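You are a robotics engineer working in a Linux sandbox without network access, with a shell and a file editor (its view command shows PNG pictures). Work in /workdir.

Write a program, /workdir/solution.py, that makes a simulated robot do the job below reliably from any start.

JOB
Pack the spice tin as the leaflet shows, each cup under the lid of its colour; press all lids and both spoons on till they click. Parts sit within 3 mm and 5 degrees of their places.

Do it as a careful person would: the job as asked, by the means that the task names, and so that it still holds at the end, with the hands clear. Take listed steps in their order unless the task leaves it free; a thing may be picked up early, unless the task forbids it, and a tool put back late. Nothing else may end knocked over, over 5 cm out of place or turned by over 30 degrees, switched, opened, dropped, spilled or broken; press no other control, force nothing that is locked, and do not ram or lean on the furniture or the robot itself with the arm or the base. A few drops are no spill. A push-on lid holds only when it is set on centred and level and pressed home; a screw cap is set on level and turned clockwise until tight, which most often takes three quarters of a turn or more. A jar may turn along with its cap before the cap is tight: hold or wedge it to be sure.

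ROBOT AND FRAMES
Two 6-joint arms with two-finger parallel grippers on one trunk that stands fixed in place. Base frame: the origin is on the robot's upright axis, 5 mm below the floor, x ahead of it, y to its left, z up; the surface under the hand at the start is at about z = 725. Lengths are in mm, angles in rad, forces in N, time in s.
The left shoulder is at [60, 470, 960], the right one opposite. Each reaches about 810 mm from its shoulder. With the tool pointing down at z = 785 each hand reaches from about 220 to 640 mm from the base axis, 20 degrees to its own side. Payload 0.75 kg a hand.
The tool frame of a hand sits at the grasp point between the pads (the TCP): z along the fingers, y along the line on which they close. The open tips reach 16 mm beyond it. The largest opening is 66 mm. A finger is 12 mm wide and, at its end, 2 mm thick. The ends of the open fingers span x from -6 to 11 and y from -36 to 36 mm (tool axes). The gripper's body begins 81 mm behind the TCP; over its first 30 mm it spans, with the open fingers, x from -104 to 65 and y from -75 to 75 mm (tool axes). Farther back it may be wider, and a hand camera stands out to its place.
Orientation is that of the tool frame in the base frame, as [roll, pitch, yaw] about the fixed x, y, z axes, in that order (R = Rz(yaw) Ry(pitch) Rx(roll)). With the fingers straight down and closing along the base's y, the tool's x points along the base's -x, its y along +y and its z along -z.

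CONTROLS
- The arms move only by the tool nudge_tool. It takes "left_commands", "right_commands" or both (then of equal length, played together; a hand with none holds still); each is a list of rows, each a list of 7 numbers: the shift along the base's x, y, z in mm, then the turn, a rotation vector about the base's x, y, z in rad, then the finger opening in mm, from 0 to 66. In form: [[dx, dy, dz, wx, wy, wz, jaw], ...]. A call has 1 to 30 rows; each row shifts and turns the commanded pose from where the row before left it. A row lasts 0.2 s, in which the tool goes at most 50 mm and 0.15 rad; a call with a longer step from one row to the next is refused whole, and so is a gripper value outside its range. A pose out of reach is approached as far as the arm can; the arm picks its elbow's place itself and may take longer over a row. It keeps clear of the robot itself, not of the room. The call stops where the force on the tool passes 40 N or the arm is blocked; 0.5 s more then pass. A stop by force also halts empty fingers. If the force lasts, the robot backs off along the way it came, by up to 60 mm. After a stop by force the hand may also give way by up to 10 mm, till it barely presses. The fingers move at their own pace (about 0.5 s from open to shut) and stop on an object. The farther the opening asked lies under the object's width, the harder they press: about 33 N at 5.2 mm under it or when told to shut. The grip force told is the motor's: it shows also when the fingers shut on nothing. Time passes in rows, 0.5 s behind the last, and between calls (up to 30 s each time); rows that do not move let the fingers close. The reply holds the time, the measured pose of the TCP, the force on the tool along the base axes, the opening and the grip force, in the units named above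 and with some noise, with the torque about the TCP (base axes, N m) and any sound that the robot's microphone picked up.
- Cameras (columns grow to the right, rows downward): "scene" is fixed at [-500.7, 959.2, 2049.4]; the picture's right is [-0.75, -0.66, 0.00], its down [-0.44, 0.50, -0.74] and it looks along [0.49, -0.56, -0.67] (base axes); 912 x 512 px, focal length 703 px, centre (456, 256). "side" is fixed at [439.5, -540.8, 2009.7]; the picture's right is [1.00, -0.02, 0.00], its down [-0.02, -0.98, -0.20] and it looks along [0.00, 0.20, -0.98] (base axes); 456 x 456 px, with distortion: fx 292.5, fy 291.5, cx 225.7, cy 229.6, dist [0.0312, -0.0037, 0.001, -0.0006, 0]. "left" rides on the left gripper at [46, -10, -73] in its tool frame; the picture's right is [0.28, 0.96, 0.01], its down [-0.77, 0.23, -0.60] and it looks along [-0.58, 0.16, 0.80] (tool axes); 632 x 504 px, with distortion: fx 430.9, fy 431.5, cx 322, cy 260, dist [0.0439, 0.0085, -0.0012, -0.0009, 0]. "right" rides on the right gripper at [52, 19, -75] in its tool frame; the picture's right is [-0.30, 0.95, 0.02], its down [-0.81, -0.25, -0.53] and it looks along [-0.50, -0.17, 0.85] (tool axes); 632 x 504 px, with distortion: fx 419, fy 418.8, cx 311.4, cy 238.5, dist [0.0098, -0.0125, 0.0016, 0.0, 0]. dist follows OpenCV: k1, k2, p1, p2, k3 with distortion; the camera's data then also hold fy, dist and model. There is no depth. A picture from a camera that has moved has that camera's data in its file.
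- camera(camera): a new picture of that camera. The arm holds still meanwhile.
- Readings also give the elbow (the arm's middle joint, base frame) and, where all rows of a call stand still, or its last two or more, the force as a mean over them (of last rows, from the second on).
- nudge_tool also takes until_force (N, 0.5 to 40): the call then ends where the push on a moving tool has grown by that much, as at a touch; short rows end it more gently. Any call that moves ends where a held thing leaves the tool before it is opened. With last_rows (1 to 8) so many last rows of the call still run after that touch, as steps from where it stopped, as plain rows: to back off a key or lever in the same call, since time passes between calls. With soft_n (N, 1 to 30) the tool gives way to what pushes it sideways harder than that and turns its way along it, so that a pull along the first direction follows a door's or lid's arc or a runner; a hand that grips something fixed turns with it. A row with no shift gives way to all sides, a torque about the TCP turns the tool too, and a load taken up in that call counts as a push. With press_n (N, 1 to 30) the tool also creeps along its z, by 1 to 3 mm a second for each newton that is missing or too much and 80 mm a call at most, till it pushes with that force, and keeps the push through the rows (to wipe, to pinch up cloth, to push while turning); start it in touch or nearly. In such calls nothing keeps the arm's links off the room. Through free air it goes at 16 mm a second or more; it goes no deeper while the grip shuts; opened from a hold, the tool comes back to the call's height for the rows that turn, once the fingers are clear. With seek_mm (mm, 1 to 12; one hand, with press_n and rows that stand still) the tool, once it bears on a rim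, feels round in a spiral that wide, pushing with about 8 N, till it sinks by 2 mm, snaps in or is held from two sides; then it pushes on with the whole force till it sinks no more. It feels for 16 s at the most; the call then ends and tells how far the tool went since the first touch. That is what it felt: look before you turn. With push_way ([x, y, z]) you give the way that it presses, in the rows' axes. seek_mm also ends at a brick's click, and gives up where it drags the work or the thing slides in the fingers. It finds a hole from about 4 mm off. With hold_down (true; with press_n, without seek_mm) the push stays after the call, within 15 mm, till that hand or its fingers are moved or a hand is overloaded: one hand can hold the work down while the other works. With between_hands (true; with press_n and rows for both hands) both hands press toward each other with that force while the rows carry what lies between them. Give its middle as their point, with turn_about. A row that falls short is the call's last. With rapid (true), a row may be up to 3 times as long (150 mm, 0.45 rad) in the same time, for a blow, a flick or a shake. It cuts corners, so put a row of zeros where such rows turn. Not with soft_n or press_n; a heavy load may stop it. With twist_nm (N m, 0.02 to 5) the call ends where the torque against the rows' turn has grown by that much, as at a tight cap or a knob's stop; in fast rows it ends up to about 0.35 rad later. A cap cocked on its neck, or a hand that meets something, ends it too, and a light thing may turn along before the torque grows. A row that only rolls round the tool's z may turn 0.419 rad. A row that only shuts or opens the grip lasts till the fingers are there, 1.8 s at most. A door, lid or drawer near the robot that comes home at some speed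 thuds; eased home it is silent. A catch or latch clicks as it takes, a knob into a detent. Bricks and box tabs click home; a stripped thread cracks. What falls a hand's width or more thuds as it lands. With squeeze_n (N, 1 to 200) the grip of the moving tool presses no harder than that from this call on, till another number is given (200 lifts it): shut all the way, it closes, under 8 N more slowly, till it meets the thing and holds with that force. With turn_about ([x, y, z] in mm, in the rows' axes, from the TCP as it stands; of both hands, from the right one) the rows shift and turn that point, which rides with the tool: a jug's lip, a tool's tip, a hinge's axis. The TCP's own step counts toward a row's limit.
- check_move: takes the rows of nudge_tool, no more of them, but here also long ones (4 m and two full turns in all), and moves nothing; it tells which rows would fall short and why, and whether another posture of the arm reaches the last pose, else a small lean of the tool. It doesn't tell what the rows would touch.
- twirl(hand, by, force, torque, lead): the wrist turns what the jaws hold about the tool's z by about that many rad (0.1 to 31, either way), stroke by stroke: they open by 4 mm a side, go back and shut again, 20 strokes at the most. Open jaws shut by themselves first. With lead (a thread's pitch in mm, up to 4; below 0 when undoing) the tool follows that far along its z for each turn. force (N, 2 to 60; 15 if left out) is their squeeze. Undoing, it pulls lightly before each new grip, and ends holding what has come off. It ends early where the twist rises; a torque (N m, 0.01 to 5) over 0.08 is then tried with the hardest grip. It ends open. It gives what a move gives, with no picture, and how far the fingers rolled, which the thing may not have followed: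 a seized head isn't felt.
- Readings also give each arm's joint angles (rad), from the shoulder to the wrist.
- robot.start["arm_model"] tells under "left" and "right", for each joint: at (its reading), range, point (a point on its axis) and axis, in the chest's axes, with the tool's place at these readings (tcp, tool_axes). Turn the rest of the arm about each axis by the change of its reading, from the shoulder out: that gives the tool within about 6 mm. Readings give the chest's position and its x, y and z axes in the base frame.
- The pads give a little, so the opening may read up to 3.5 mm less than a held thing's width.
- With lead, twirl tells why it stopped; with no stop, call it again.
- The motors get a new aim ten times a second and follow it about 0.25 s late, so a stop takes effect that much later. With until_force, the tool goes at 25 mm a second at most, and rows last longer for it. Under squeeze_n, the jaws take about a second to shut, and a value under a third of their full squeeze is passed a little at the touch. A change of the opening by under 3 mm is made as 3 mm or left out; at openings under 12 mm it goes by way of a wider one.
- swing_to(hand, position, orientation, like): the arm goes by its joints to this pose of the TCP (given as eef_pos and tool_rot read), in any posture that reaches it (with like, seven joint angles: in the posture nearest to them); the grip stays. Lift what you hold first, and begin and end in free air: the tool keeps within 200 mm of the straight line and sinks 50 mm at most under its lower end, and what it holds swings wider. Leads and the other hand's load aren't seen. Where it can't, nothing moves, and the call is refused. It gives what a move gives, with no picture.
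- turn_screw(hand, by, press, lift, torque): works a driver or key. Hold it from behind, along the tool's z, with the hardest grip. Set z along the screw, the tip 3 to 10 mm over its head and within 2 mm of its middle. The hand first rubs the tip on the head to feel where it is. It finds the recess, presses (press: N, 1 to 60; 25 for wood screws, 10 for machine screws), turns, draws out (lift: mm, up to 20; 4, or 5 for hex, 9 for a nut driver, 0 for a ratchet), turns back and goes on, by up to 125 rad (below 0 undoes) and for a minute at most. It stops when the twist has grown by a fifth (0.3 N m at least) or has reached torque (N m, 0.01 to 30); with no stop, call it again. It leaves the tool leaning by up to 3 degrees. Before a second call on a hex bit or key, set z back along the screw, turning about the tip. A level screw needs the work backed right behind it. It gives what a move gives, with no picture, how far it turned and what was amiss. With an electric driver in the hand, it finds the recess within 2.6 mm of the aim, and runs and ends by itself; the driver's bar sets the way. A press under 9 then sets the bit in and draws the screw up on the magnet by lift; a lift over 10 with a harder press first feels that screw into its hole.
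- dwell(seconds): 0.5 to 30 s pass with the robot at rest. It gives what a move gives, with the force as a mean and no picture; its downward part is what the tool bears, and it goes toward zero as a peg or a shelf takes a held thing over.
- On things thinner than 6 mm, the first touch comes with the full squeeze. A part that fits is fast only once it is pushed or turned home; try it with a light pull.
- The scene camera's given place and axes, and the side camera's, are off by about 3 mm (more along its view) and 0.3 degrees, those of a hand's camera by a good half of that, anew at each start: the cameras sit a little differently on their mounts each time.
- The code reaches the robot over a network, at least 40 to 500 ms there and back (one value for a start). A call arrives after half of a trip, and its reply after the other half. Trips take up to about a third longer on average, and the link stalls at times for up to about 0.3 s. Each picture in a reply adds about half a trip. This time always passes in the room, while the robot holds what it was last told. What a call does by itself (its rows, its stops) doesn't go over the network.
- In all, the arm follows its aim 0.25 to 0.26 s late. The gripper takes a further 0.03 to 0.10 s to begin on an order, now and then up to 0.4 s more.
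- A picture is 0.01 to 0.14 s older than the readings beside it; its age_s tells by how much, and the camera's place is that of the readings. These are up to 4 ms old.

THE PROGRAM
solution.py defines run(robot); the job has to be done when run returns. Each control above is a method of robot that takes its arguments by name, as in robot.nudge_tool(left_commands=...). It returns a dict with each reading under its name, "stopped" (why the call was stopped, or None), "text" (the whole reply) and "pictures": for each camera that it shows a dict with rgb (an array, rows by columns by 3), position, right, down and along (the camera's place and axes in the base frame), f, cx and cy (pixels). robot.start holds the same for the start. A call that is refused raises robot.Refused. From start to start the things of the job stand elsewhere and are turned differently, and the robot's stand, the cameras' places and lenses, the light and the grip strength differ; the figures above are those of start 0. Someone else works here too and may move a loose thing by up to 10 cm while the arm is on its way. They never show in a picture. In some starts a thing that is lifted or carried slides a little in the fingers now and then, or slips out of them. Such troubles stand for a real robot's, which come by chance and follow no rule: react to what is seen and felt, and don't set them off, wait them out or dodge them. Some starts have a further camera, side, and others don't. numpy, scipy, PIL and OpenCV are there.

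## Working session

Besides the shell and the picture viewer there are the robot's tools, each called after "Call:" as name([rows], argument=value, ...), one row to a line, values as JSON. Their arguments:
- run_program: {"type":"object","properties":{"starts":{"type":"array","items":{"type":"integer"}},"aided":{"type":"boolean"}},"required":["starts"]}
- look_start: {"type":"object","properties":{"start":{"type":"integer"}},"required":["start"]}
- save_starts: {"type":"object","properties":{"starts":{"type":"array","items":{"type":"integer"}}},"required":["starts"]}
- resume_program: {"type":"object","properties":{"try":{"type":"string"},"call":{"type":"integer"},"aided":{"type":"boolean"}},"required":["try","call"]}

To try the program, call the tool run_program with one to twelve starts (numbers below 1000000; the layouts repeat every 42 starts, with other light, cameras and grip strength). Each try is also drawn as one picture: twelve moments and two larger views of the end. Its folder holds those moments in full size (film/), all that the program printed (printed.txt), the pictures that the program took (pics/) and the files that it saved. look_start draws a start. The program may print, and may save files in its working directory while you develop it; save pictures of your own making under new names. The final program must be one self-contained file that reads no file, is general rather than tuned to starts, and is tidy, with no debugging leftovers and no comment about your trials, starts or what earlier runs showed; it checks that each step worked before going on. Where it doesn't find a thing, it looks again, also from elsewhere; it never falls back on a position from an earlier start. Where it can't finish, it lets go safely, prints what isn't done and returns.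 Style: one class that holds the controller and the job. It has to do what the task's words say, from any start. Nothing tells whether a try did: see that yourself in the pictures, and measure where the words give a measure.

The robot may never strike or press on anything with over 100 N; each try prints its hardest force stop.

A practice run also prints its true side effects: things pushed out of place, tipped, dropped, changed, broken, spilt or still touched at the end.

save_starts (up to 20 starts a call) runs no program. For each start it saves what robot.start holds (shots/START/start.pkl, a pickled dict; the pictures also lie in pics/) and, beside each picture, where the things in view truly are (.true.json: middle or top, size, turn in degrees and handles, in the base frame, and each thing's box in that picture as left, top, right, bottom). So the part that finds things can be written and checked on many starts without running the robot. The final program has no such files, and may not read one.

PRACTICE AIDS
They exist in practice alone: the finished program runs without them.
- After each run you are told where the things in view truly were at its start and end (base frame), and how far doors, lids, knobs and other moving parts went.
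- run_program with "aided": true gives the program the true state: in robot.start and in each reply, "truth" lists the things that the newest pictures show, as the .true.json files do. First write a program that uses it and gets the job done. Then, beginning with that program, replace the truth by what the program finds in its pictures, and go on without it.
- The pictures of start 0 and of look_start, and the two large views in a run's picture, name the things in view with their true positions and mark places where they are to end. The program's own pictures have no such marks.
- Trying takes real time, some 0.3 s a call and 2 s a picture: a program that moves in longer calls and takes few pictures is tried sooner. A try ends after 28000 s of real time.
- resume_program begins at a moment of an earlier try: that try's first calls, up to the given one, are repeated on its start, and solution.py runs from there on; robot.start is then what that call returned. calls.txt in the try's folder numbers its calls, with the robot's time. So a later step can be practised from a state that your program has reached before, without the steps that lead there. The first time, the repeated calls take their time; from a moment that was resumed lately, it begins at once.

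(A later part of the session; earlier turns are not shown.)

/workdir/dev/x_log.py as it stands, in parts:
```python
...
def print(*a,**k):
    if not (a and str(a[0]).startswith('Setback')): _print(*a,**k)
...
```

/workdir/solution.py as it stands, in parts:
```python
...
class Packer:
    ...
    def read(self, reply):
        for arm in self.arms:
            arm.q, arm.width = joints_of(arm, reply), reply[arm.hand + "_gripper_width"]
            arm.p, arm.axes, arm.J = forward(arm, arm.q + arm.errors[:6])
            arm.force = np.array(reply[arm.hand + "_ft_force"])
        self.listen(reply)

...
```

```bash
cd /workdir && python - <<'E'
import ast,re,collections
src=open('solution.py').read()
t=ast.parse(src)
names=collections.Counter(re.findall(r'[A-Za-z_]\w*',src))
for n in ast.walk(t):
    if isinstance(n,(ast.FunctionDef,ast.ClassDef)) and names[n.name]<2: print('unused def',n.name)
    if isinstance(n,ast.FunctionDef):
        st={x.id for x in ast.walk(n) if isinstance(x,ast.Name) and isinstance(x.ctx,ast.Store)}|{a.arg for a in n.args.args}
        ld={x.id for x in ast.walk(n) if isinstance(x,ast.Name) and isinstance(x.ctx,ast.Load)}
        if st-ld-{'_','self'}: print(n.name,st-ld-{'_','self'})
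for n in t.body:
    if isinstance(n,ast.Assign):
        for x in ast.walk(n.targets[0]):
            if isinstance(x,ast.Name) and names[x.id]<2: print('unused const',x.id)
print([n.name for n in t.body if isinstance(n,ast.ClassDef)])
E
sed -n 560,1100p solution.py
```

```text
['Record', 'Trouble', 'Packer']
        directions = 16 / np.pi * heading_of(project(view, points + outline[:, 3:6] @ frames) - pixels)
        columns, rows = np.clip(pixels.round().astype(int), 0, np.subtract(edges.shape[1::-1], 1)).T
        scores.append(edges[rows, columns, directions.T.round().astype(int) % 16].mean(0))
    return np.mean(scores, 0)


def find_drum(views, outline, spots, is_free):
    """The cylinder, at any tilt, that fits the views best with its middle at a free place near the spots."""
    maps = {reach: [edge_map(view, reach) for view in views] for reach in range(4)}
    rises, random = np.linspace(0, 1, 100), np.random.default_rng(0)
    ways = rises[:, None] * UP + np.sqrt(1 - rises[:, None] ** 2) * way(2.4 * np.arange(len(rises)))
    scores = np.concatenate([drum_scores(views, maps[3], outline[::3], spots, axis) for axis in ways])
    middles, axes = np.tile(spots, (len(ways), 1)), np.repeat(ways, len(spots), 0)
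    for kept, spread, reach in ((3000, 3, 3), (1500, 3, 2), (600, 2.5, 2), (300, 2, 1), (100, 1.2, 1), (30, 0.7, 0), (5, 0.3, 0)):
        best = np.argsort(-scores)[:kept].repeat(15 + 2000 // kept)
        shifts, tilts = spread * random.normal(size=(2, len(best), 3)) * random.uniform(0, 1.5, (len(best), 1))
        middles, axes = middles[best] + shifts, unit(axes[best] + tilts / 25)
        scores = drum_scores(views, maps[reach], outline[::max(reach, 1)], middles, axes) * is_free(middles)
    return Record(score=scores.max(), middle=middles[scores.argmax()], axis=axes[scores.argmax()])


def mouth_way(views, drum, size):
    """The way in which a cup is open: only that end has an inner rim."""
    rims = [drum_scores([view], [edge_map(view, 0)], MOUTH * size, drum.middle[None], drum.axis)[0] - 0.42 for view in views]
    facing = np.array([drum.axis @ unit(view.C - drum.middle) for view in views])
    return drum.axis * np.sign(rims @ facing ** 3 + 0.01 * drum.axis[2])


def fit_tray(views, tray):
    """Sets each side of a tray where its rim shows."""
    half = tray.kind.half * tray.size
    field = edge_field(views, tray.at + UP * tray.kind.height, half.max() + 40, 2.0, heading_of(tray.axes[:, 0]))[..., 0]
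    cells, sides = (np.arange(len(field)) - len(field) // 2) * 2.0, []
    for lines, (across, along) in ((field, half), (-field.T, half[::-1])):
        rims = np.convolve(lines[np.abs(cells) < along - 30].mean(0), np.hanning(7) / 3, "same")
        sides.append([cells[np.argmax(rims - ((cells - side * (across - 6)) / 70) ** 2)] for side in (-1, 1)])
    tray.at, tray.half = tray.at + tray.axes[:, :2] @ np.mean(sides, 1), np.ptp(sides, 1) / 2 + 4


def work_area(views, middle, trays):
    """The sides of the part of the table that reaches from the trays to its front edge."""
    corners = np.array([tray.at + tray.axes[:, :2] @ (tray.half * side) for tray in trays for side in product((-1, 1), repeat=2)])
    field, best, front = edge_field(views, middle, 420, 2.0), 0.3, corners
    for heading in np.pi + np.arange(-0.5, 0.5, 0.005):
        depths = np.minimum(((corners - middle) @ way(heading)).max() + np.arange(6, 100, 1.5), 320)
        spots = depths[:, None, None] * way(heading) + np.arange(-260, 261, 4)[:, None] * way(heading + np.pi / 2)
        columns, rows, _ = (spots / 2 + len(field) // 2).round().astype(int).T
        scores = field[rows, columns, :2].mean(0) @ way(2 * heading)[:2]
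        if scores.max() > best:
            best = scores.max()
            front = corners + np.outer(depths[scores.argmax()] - (corners - middle) @ way(heading), way(heading))
    return ConvexHull(np.vstack([corners, front])[:, :2]).equations


def nearest_views(views, thing, count=10):
    """The views that show most of a thing from closest by."""
    spots = thing.at + thing.size * thing.kind.mark[None, ::4, :3] @ thing.axes.T
    return sorted(views, key=lambda view: -sample(view, project(view, spots))[1].mean() ** 2 / norm(view.C - thing.at))[:count]


def colour_of(views, thing):
    """A thing's colour, from the views that look most steeply at it."""
    spots = thing.at + thing.size * thing.kind.patch[:, :3] @ thing.axes.T
    steep = sorted(views, key=lambda view: (thing.at[2] - view.C[2]) / norm(thing.at - view.C))
    colours = np.vstack([colour[seen] for colour, seen in (sample(view, project(view, spots[None])) for view in steep)])
    return np.median(colours[:3 * len(spots)], 0) if len(colours) else np.zeros(3)


def contrast(seen, colour):
    """How unlike a known colour a seen one is, be it in the shade or in a light that saturates the camera."""
    light = np.linspace(-0.7, 0.7, 29)[:, None]
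    red, green, blue = np.log((seen + 25) / (np.minimum(colour * np.exp(light), 255) + 25)).T
    return norm(np.c_[red - green, (green - blue) / 2, (red + green) / 2, 0.3 * light]).min()


def sort_by_colour(things, colours):
    """For each of the given colours, the thing that has it."""
    costs = [[3 * contrast(thing.colour, colour) ** 2 - thing.score for thing in things] for colour in colours]
    return [things[i] for i in linear_sum_assignment(costs)[1]]


def knob_share(views, lid):
    """How much of a lid's knob lies on edges. An open cup shows the same rim, but no knob."""
    shares, seen = np.transpose([fit([view], lid.but(), [0.5, 0.5, 0.3, 0, 0, 0, 0], KNOB) for view in views])
    return shares @ seen / (seen.sum() + 1e-3)


# ---------------------------------------------------------------- the parts at their usual size

def kind_of(radius, height, mark, outline=None, step=1.0, headings=(0.0,), **more):
    """mark: the level edges that are searched for; outline: all edges that are fitted."""
    return Record(radius=radius, height=height, mark=mark, outline=mark if outline is None else outline,
                  step=step, headings=headings, **more)


def grip_of(x, height, ahead, width, room, headings=np.arange(24) * np.pi / 12, tilts=(0.0,)):
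    """Where the fingertips hold, how far they go ahead as they lean, their opening there and what frees them."""
    axes = [[turn([tilt, 0, 0]) @ tool_axes(heading, lean) for lean in LEANS] for tilt, heading in product(tilts, headings)]
    return Record(x=x, height=height, ahead=ahead, width=width, room=room, axes=np.array(axes))


def drum(radius, foot, top, x=0.0):
    """The corners of an upright cylinder."""
    return np.vstack([ring(radius, z, x=x)[:, :3] for z in (foot, top)])


# patch: where the colour is read; solids: upright cylinders as x, y, radius and top; opaque: convex pieces;
# entry: how far a part sinks into its place; grips: the first one serves to pack it.
LEANS = np.arange(-0.42, 0.85, 0.06)
BORE = 83.2
RING = 55.3  # from the tin's middle to that of an outer cup
CLIP = 49.6  # from the glass lid's middle to that of a clip
CLIPS = np.vstack([box(-6.7, 6.7, y - 1.4, y + 1.4, 18.4, 4.0)
                   for y in (-CLIP - 5.85, -CLIP + 5.85, CLIP - 5.85, CLIP + 5.85)])
FRAME = [np.array([radius * way(angle + step) + UP * z for radius in (73, 92) for step in (0, np.pi / 12) for z in (8, 14)])
         for angle in np.arange(24) * np.pi / 12]
HANDLE = np.vstack([line((-35, -3.85, 10), (8, -3.85, 10), 9.2), line((8, 3.85, 10), (-35, 3.85, 10), 9.2),
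                    line((-36, 3.3, 10), (-36, -3.3, 10), 9.2, 1.0)])
HANDLE_END = np.vstack([line((-35.7, y, 1), (-35.7, y, 9), 0.0, 1.3) for y in (-3.8, 3.8)])  # its upright edges
KNOB = ring(6.3, 18.4)
# A cup's edges about its middle: the near rim; that with the band, the far end and the sides; the inner rim's flanks.
RIM = ring(26.8, 18.0)[::2]
DRUM = np.vstack([RIM] + [RIM[RIM[:, 0] > 0] - depth * np.eye(7)[2] for depth in (6.3, 29.7, 35)]
                 + [line((0, y, -17), (0, y, 17), pitch=3.0) for y in (-26.8, 26.8)])
MOUTH = np.array([point for point in ring(23.7, 18.0) if abs(point[0]) < 13])
TIN = kind_of(86.5, 58.0, ring(85.8, 57.2), np.vstack([ring(85.8, 57.2), ring(BORE, 57.2)]), 2.0,
              patch=ring(30.0, 3.0), solids=[(0, 0, 86.5, 58.0)])
CUP = kind_of(26.8, 36.0, ring(24.1, 36.0), np.vstack([ring(24.1, 36.0), ring(26.8, 36.0)]),
              patch=ring(9.0, 27.0), solids=[(0, 0, 26.8, 36.0)], opaque=[drum(26.8, 0, 36)],
              entry=36.0, grips=[grip_of(0, 25.5, 4, 53.6, 7)])
LID = kind_of(26.5, 19.0, ring(26.5, 7.0), np.vstack([ring(26.45, 7.3, 1.0), KNOB]),
              patch=ring(20.0, 7.3), solids=[(0, 0, 26.5, 7.3), (0, 0, 6.5, 19.0)], opaque=[drum(26.5, 0, 7.3)],
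              entry=4.4, grips=[grip_of(0, 8, 4, 13, 14)])
GLASS = kind_of(91.0, 35.0, np.vstack([ring(73.0, 14.0), ring(88.2, 14.0)]),
                np.vstack([ring(73.0, 14.0), ring(88.2, 14.0), ring(11.8, 33.7, 19.5), CLIPS]), 2.0,
                patch=ring(80.0, 14.0), opaque=FRAME + [drum(12, 14, 35)],
                solids=[(0, 0, 91.0, 14.0), (0, 0, 12.0, 35.0), (0, -CLIP, 9.0, 18.4), (0, CLIP, 9.0, 18.4)],
                entry=10.0, grips=[grip_of(0, 19, 6, 24, 14)])
GLASS_CLIPS = kind_of(60.0, 18.4, CLIPS, headings=np.arange(0, np.pi, 0.025))
SPOON = kind_of(36.0, 10.5, np.vstack([HANDLE, ring(11.9, 10.5, x=24), ring(9.8, 10.5, x=24)]),
                headings=np.arange(0, 2 * np.pi, 0.04), patch=line((-33, 0, 10), (10, 0, 10)),
                solids=[(24, 0, 12.0, 10.5)] + [(x, 0, 4.5, 10.0) for x in range(-32, 12, 6)],
                opaque=[drum(12, 0, 10.5, 24), np.vstack([HANDLE[:, :3], HANDLE[:, :3] * [1, 1, 0]])],
                entry=4.5, grips=[grip_of(-19.5, 2.2, 2, 8, 12, (0, np.pi)), grip_of(-30, 2.2, 2, 8, 12, (0, np.pi)),
                                  grip_of(-4, 4.5, 2, 8, 12, (0, np.pi), (-0.42, -0.2, 0, 0.2, 0.42))])
NUDGE = grip_of(0, 10.5, 4, 13, 14)  # round a lid's knob, clear of its disc
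ACROSS = grip_of(0, 18, 8, 53.6, 10)  # over the middle of a tipped cup
POSES = NUDGE.axes.reshape(-1, 3, 3)
CUP_TRAY = kind_of(170.0, 14.0, np.vstack([box(-d, d, -d - 10, d + 10, 14.0, pitch=4.0) for d in (108, 112)]),
                   step=4.0, headings=np.arange(-0.7, 0.7, 0.025), half=np.array([116.0, 126.0]))
LID_TRAY = kind_of(240.0, 14.0, np.vstack([box(-d, d, -d - 94, d + 94, 14.0, pitch=4.0) for d in (108, 112)]),
                   step=4.0, headings=np.arange(-0.7, 0.7, 0.02), half=np.array([115.0, 209.0]))

# The leaflet's order: the middle, then counter-clockwise from under a clip.
COLOURS = ("white", "yellow", "black", "red", "green", "orange", "brown")
CUP.colours = np.array([(232, 225, 212), (213, 147, 19), (69, 54, 46), (166, 46, 29),
                        (135, 148, 78), (181, 83, 35), (133, 97, 55)])
LID.colours = np.array([(234, 227, 211), (228, 183, 58), (75, 71, 66), (198, 73, 59),
                        (94, 154, 85), (232, 130, 64), (139, 99, 68)])
TRAY_FLOOR = 4.0
TIN_FLOOR = 4.0
LID_SEAT = 30.9  # a closed lid's foot above its cup's
GLASS_SEAT = 48.0  # the closed glass lid's foot above the tin's
SPOON_SEAT = 14.0  # a clipped spoon's foot above the glass lid's


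class Trouble(Exception):
    """A step did not work out."""


class Packer:
    """Moves the arms, keeps track of the parts and packs the tin."""

    def __init__(self, robot):
        self.robot = robot
        self.arms = self.right, self.left = [arm_of(robot.start, hand) for hand in HANDS]
        self.views, self.parts, self.trays, self.clicks = [], [], [], 0
        self.heading = 0.0  # from the tin's middle to the first cup of the ring
        self.read(robot.start)

    # ------------------------------------------------------------ the controller

    def read(self, reply):
        for arm in self.arms:
            arm.q, arm.width = joints_of(arm, reply), reply[arm.hand + "_gripper_width"]
            arm.p, arm.axes, arm.J = forward(arm, arm.q + arm.errors[:6])
            arm.force = np.array(reply[arm.hand + "_ft_force"])
        self.listen(reply)

    def listen(self, reply):
        self.clicks += any(sound in str(reply.get("heard")) for sound in ("snap", "click"))
        return reply

    def send(self, arm, aims):
        """Leads the commanded pose through the given joint angles."""
        rows, (p, R, _) = [], forward(arm, arm.aim)
        for aim in aims:
            at, axes, _ = forward(arm, aim)
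            step = np.r_[at - p, turn_of(axes @ R.T)]
            parts = 1 + int(max(norm(step[:3]) / 49, norm(step[3:]) / 0.145))
            rows += [(step / parts).tolist() + [float(arm.jaw)]] * parts
            p, R = at, axes
        arm.aim, arm.parked = aims[-1], False
        for first in range(0, len(rows), 30):
            reply = self.robot.nudge_tool(**{arm.hand + "_commands": rows[first:first + 30]})
            self.read(reply)
            if reply["stopped"]:
                arm.aim, arm.sense, arm.doubt = arm.q + lead(arm, arm.q, 0), np.zeros(6), 3.0
                raise Trouble(f"the {arm.hand} arm was stopped: {reply['stopped']}")
            if any("out of reach" in note for note in reply):
                self.synchronise(arm)
                raise Trouble(f"a pose was out of the {arm.hand} arm's reach")

    def follow(self, arm, path, rest=1):
        """Moves along joint angles, leading each joint by what its friction holds it back."""
        aims, q, gain = [], arm.q, arm.doubt / (1 + arm.doubt)
        spare = arm.spare + gain * (arm.aim - q - lead(arm, q, arm.sense) - arm.spare)
        arm.sense, arm.doubt = BENDS * arm.sense, gain + 0.1 + np.abs(path[-1] - q)[:3].max() / 0.06
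        for goal in path:
            arm.sense = np.clip(arm.sense + (goal - q) / PLAY, -1, 1)
            arm.spare = spare * np.exp(-np.abs(goal - arm.q) / (0.05 + 0.2 * BENDS))
            aims.append(goal + lead(arm, goal, arm.sense) + arm.spare)
            q = goal
        self.send(arm, aims + aims[-1:] * rest)

    def move(self, arm, *legs, rest=1):
        """Goes in straight lines through legs of place, axes and millimetres a row."""
        path, q = [], arm.q + arm.errors[:6]
        for place, axes, pace in legs:
            p, R, _ = forward(arm, q)
            goal = inverse(arm, place, axes, q if norm(place - p) + 200 * norm(turn_of(axes @ R.T)) < 120
                           else posture(arm, place, axes))
            count = 1 + int(max(norm(place - p), 300 * np.abs(goal - q)[3:].max()) / pace)
            for share in np.arange(1, count) / count:
                tilt = R @ turn(share * np.cross(axes[2], R[2]))
                path.append(inverse(arm, p + share * (place - p), tilt, q + share * (goal - q), any_heading=True))
            path.append(goal)
            q = goal
        self.follow(arm, [q - arm.errors[:6] for q in path], rest)
        if norm(arm.p - place) > 30:
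            self.synchronise(arm)
            raise Trouble(f"the {arm.hand} arm fell short")

    def set_jaws(self, arm, opening):
        rows = 2 + int(abs(opening - arm.width) / 25)
        arm.jaw = min(opening, OPEN)
        self.send(arm, [arm.aim] * rows)

    def guide(self, arm, point, goal, axes, heights, tolerance):
        """Lets a point that rides with the tool down by stages, lining it up over a goal on the way.
< truncated lines 252-299 >
...    p, R, _ = forward(arm, aim)
        if abs(aim[3]) > 1.9:
            aim = inverse(arm, p, R, np.r_[aim[:3], wrap(aim[3:] * [1, -1, 1] + [np.pi, 0, np.pi])])
        try:
            self.read(self.robot.swing_to(hand=arm.hand, position=p.tolist(), like=np.insert(aim, 2, 0).tolist(),
                                          orientation=Rotation.from_matrix(R).as_euler("xyz").tolist()))
            arm.aim = aim
        except self.robot.Refused:
            pass

    # ------------------------------------------------------------ seeing

    def look(self, arm):
        view = view_of(self.listen(self.robot.camera(camera=arm.hand))["pictures"][arm.hand], arm)
        hide_fingers(view, 8)
        return view

    def sweep(self, arm, gazes):
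        """Takes a picture for each spot, height, swing and lean."""
        views, arm.jaw = [], OPEN
        for spot, height, swing, lean in gazes:
            self.attempt(self.travel, arm, *gaze(arm, np.r_[spot[:2], self.table], height, swing, lean))
            views.append(self.look(arm))
        return views

    @staticmethod
    def outside(tray, places):
        return (np.abs((places - tray.at) @ tray.axes)[..., :2] - tray.half).max(-1)

    def search(self, views, kind, middle, half, count, rough=False):
        """Things of a kind that stand at about the height of middle, with their edges fitted."""
        found = detect(views, kind, self.size, middle, half, count)
        for thing in found:
            near = nearest_views(views, thing)
            if kind is GLASS:
                thing.axes = (detect(near, GLASS_CLIPS, self.size, thing.at, 3) + [thing])[0].axes
            if kind is CUP:  # the spice's edge looks like the rim's inner one, but has no outer one beside it
                thing.at = (detect(near, CUP.but(mark=CUP.outline), self.size, thing.at, 14) + [thing])[0].at
            slack = [1.5, 1.5, 2.5 if rough else 1, 0, 0, 0.02, 0.012 if rough else 0.002]
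            thing.support, thing.seen = fit(near, thing, slack, tin=self.tin)
            thing.colour, thing.packed = colour_of(near, thing), False
        return [thing for thing in found if thing.support + thing.score > 0.9 and thing.seen > 0.25]

    def find_tin_and_trays(self, side):
        """Looks over the whole table from high up."""
        for arm in self.arms:
            self.views += self.sweep(arm, [((x, -arm.side * y), HIGH, side * swing, lean) for x, y, swing, lean in (
                (400, 470, -0.6, -0.3), (560, 450, 0.5, -0.1), (560, 270, -0.8, 0.0), (380, 280, 0.9, -0.3),
                (370, 80, -0.5, -0.2), (540, 60, 0.4, 0.1), (450, -120, -0.3, 0.15))])
        calibrate(self.arms, self.views)
        tins = [tin for z in range(696, 745, 8) for size in np.arange(0.9, 1.11, 0.025)
                for tin in detect(self.views, TIN, size, np.array([450.0, -70.0, z]), 320)]
        layouts = []
        for tin in sorted(tins, key=lambda tin: -tin.score):
            if tin.score > 0.4 and all(norm((tin.at - layout[0].at)[:2]) > 40 for layout in layouts):
                fit(nearest_views(self.views, tin), tin, [2, 2, 4, 0, 0, 0, 0.02], TIN.mark)
                layouts.append([tin] + detect(self.views, CUP_TRAY, 1.0, tin.at + [0, -250, 0], 200)
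                               + detect(self.views, LID_TRAY, tin.size, tin.at + [0, 330, 0], 220))
        best = max(layouts, key=lambda layout: sum(thing.score for thing in layout), default=[])
        if len(best) < 3:
            raise Trouble("the tin and the trays were not found")
        self.tin, *self.trays = best
        self.table, self.size = self.tin.at[2], self.tin.size

    def find_parts(self, side):
        """Looks at the work from closer by, calibrates the arms on it and names the parts."""
        tin, cups, lids = self.tin.at, self.trays[0].at, self.trays[1].at + 90 * self.trays[1].axes[:, 1]
        for arm, own, other in ((self.left, lids, tin), (self.right, cups, (tin + lids) / 2)):
            self.views += self.sweep(arm, [(spot, self.table + height, side * swing, lean) for spot, height, swing, lean in (
                (other, 230, 0.3, 0.45), (tin, 150, -0.2, 0.5), (tin, 190, 0.8, 0.1), ((tin + own) / 2, 170, -1.1, 0.0),
                ((tin + own) / 2, 200, 1.3, -0.25), (own, 150, 0.0, 0.3), (own, 170, -0.7, -0.25), (own, 200, 0.7, -0.1))])
        points = calibrate(self.arms, self.views)
        fit(nearest_views(self.views, self.tin), self.tin, [3, 3, 3, 0, 0, 0, 0.01], TIN.mark)
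        self.table = self.tin.at[2]
        cups, lids, glass, spoons = [
            self.search(self.views, kind, np.r_[self.trays[kind is not CUP].at[:2], self.table + TRAY_FLOOR], half, count, True)
            for kind, half, count in ((CUP, 260, 9), (LID, 330, 9), (GLASS, 240, 1), (SPOON, 330, 2))]
        if min(len(cups), len(lids)) < 7 or len(glass + spoons) < 3:
            raise Trouble(f"only {len(cups)} cups, {len(lids + glass)} lids and {len(spoons)} spoons were found")
        self.cups, self.lids = sort_by_colour(cups, CUP.colours), sort_by_colour(lids, LID.colours)
        self.glass, self.spoons = glass[0], spoons
        self.parts = self.cups + self.lids + glass + spoons
        self.size = np.median([thing.size for thing in self.cups + self.lids + glass * 7])
        names = [f"{colour} {what}" for what in ("cup", "lid") for colour in COLOURS]
        for thing, name in zip(self.parts + [self.tin], names + ["glass lid", "first spoon", "second spoon", "tin"]):
            thing.name, thing.size, thing.packed, thing.failed_with = name, self.size, thing is self.tin, []
            near = nearest_views(self.views, thing)
            fit(near, thing, [0.7, 0.7, 0.7, 0, 0, 0.005, 0])
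            thing.colour = colour_of(near, thing)
        self.table = self.tin.at[2]
        for tray in self.trays:
            tray.at[2] = self.table
            fit_tray(self.views, tray)
        self.area = work_area(self.views, self.tin.at, self.trays)
        apart = np.min([self.outside(tray, points) for tray in self.trays] + [norm((points - tin)[:, :2]) - 100], 0)
        tall = points[:, 2] > self.table + np.where(apart > 0, 15, 80)
        self.clutter = cKDTree(points[tall & (points[:, 2] < HIGH - 50)])

    def survey(self):
        self.table = 720.0
        for arm in self.arms:
            self.park(arm)
            self.synchronise(arm)
        if not any(self.attempt(self.find_tin_and_trays, side) and self.attempt(self.find_parts, side) for side in (1, -0.6)):
            raise self.trouble

    def nearest_arm(self, place):
        return min(self.arms, key=lambda arm: norm(place - arm.shoulder))

    def is_other(self, views, found, thing):
        """Whether a sighting is of an open cup, or of a part that is known to be there, rather than of a thing."""
        if thing.kind is LID and norm((found.at - self.tin.at)[:2]) < BORE and knob_share(views, found) < 0.55:
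            return True
        return any(norm(other.at - found.at) < 9 for other in self.parts if other is not thing and other.kind is thing.kind)

    def sightings(self, views, thing, middle, half):
        """Whatever has a thing's shape and stands level within half of middle."""
        return [found for found in self.search(views, thing.kind, middle, half, 1 + int(half / 15))
                if not self.is_other(views, found, thing)]

    def tilted_sightings(self, views, thing, middle):
        """Whatever has a thing's shape and colour around middle, though it leans on something."""
        for view in views[-2:]:
            for found in detect([view], thing.kind.but(step=2 * thing.kind.step), self.size, middle, 220, 12):
                found.colour = colour_of([view], found)
                if found.score > 0.2 and self.has_colour(found, thing):
                    found = fit_tilted(nearest_views(views, found, 3), found, view, self.tin)
                    if found.support > 0.7 and found.seen > 1.2 and not self.is_other(views, found, thing):
                        found.support, found.packed = found.support - 0.12, False
                        if any(self.grip_costs(arm, thing, found).costs.min() < HOPELESS for arm in self.arms):
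                            yield found

    def has_colour(self, found, thing):
        """Whether the colour of a sighting is nearer to a thing's than to that of any other cup or lid."""
        rivals = [other for other in self.cups + self.lids if other.kind is thing.kind and not other.packed]
        return contrast(found.colour, thing.colour) <= min([0.3] + [contrast(found.colour, other.colour) for other in rivals])

    def adopt(self, thing, found):
        """Sets a thing on a sighting. The tin takes along what is packed in it."""
        for other in self.parts:
            if thing is self.tin and other.packed:
                other.at = other.at + found.at - thing.at
        flip = thing.kind is GLASS and found.axes[:, 0] @ thing.axes[:, 0] < 0
        thing.at, thing.axes = found.at, found.axes @ turn(UP * np.pi * flip)

    def locate(self, views, thing):
        """Sets a thing where the views show it, close to where it is thought to be. True if it is there."""
        if thing.axes[2, 2] < 0.999:
            trial = thing.but()
            found = [trial] if fit(views, trial, [2, 2, 0.7, 0.04, 0.04, 0.03, 0], tin=self.tin)[0] > 0.6 else []
        else:
            found = self.sightings(views, thing, thing.at, 12)
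        if found:
            self.adopt(thing, found[0])
        return bool(found)

    def find_tipped(self, views, cup, spot, half):
        """Sets a cup where the views show one that has tipped over, within half of a spot. True if there is one."""
        def is_free(middles):
            return (np.abs(self.clearance(middles, cup, 2 * half) - 25) < 14) & (self.overhang(middles) < 40)

        spots = np.r_[spot[:2], self.table] + np.mgrid[-half:half:5, -half:half:5, 30:70:12].reshape(3, -1).T
        spots = spots[is_free(spots) & (norm((spots - spot)[:, :2]) < half)]
        drum = find_drum(views, DRUM * self.size, np.vstack([spot, spots]), is_free)
        mouth = mouth_way(views, drum, self.size)
        if drum.score < 0.43 or mouth[2] > 0.9:
            return False
        cup.at = drum.middle - mouth * ACROSS.height * self.size
        cup.axes = turn(UP * heading_of(mouth)) @ turn([0, np.arccos(mouth[2]), 0])
        return True

    def find_again(self, views, thing, spot):
        """Sets a thing where the views show it, anywhere around a spot. True if it is there."""
        heights = [0] if thing is self.tin else [3, max(self.goals(thing)[0].at[2] + 2 - self.table, 39)]
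        middles = [np.r_[spot[:2], self.table + height] for height in heights]
        found = [level for middle in middles for level in self.sightings(views, thing, middle, 220)
                 if (level.score + level.support > 1.05 or norm(level.at - thing.at) < 12)
                 and (thing is self.tin or self.has_colour(level, thing))]
        if not found and thing.kind is CUP and self.find_tipped(views[-2:], thing, spot, 220):
            return True
        if thing is not self.tin:
            found += [tilted for middle in middles for tilted in self.tilted_sightings(views, thing, middle + 7 * UP)]
        if found:
            self.adopt(thing, max(found, key=lambda found: found.support))
        return bool(found)

    def find_ring(self, views):
        """Turns what is packed round the tin's middle to where its edges and its colours show."""
        def turned(thing, angle):
            return thing.but(at=middle + turn(UP * angle) @ (thing.at - middle), axes=turn(UP * angle) @ thing.axes)

        def misfit(angle):
            return np.mean([contrast(colour_of(views, turned(top, angle)), top.colour) for top in tops]) - score(angle)

        def score(angle):
            columns, rows, _ = (rims[:, :3] @ turn(UP * angle).T * self.size + len(field) // 2).round().astype(int).T
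            return -(field[rows, columns] * way(2 * (heading_of(rims[:, 3:]) + angle))).sum(1).mean()

        middle, tops = self.tin.at, self.tops()[1:]
        rims = np.vstack([top.kind.mark[:, :6] + np.r_[(top.at - middle) / self.size, 0, 0, 0] for top in tops])
        field = edge_field(views, middle + UP * rims[:, 2].mean() * self.size, 1.3 * TIN.radius * self.size, 1.0)
        best = min((max(angles, key=score) for angles in np.arange(-50, 550).reshape(6, -1) * np.pi / 300), key=misfit)
        self.heading += best
        for thing in self.parts:
            if thing.packed:
                vars(thing).update(vars(turned(thing, best)))

    def seek(self, thing):
        """Looks for a thing that is not where it was: near by at first, then all over the work."""
        views = []
        for spot in [thing.at, self.tin.at] + [tray.at for tray in self.trays]:
            views += self.sweep(self.nearest_arm(spot), [(spot, self.table + 260, swing, 0.1) for swing in (-0.7, 0.7)])
            found = self.find_again(views, thing, spot)
            if found and thing is self.tin and len(self.tops()) > 1:
                self.find_ring(self.look_at_tin())
            for other in self.parts:
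                if not (other.packed or other is thing or norm(other.at - spot) > 170 or self.locate(views, other)):
                    self.find_again(views, other, spot)
            if found:
                return
        raise Trouble(f"the {thing.name} was not found")

    def see_load(self, arm):
        """Measures how the load sits in the fingers. Returns the view, with the load masked out, and if it was seen."""
        view, thing = self.look(arm), arm.load
        if not holds(arm):
            raise Trouble(f"the {thing.name} slipped from the fingers")
        (eye, lens), outline = bracket(arm), np.vstack([thing.kind.outline] + [HANDLE_END] * (thing.kind is SPOON))
        trials = [thing.but(at=arm.hold - slide * view.axes[2], axes=arm.hold_axes) for slide in (0, 0, 4, 8)]
        for doubt, trial in enumerate(trials):
            slack = [2.6, 0.8, 3, 0.02, 0.08, 0.015, 0] if doubt else [1.3, 0.7, 1.5, 0.015, 0.04, 0.012, 0]
            support, seen = fit([view.but(C=eye, R=lens)], trial, slack, outline)
            trial.cost = (0.035 if seen * len(outline) > 30 else 0.1) * np.sqrt(doubt) - support
        best = cheapest(trials)
        if best.cost < -0.5 and arm.grip is thing.kind.grips[0]:
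            arm.hold, arm.hold_axes = best.at, best.axes
        if thing.kind is GLASS:  # only its clips tell how it has turned
            held = thing.but(at=view.p + view.axes @ arm.hold, axes=view.axes @ arm.hold_axes)
            support, seen = fit([view], held, [0.3, 0.3, 0.3, 0, 0, 0.04, 0], CLIPS)
            if support > 0.7 and seen > 0.25:
                arm.hold_axes = view.axes.T @ held.axes
        for piece in thing.kind.opaque:
            hide(view, view.p + (arm.hold + thing.size * piece @ arm.hold_axes.T) @ view.axes.T, 4)
        return view, best.cost < -0.5
```

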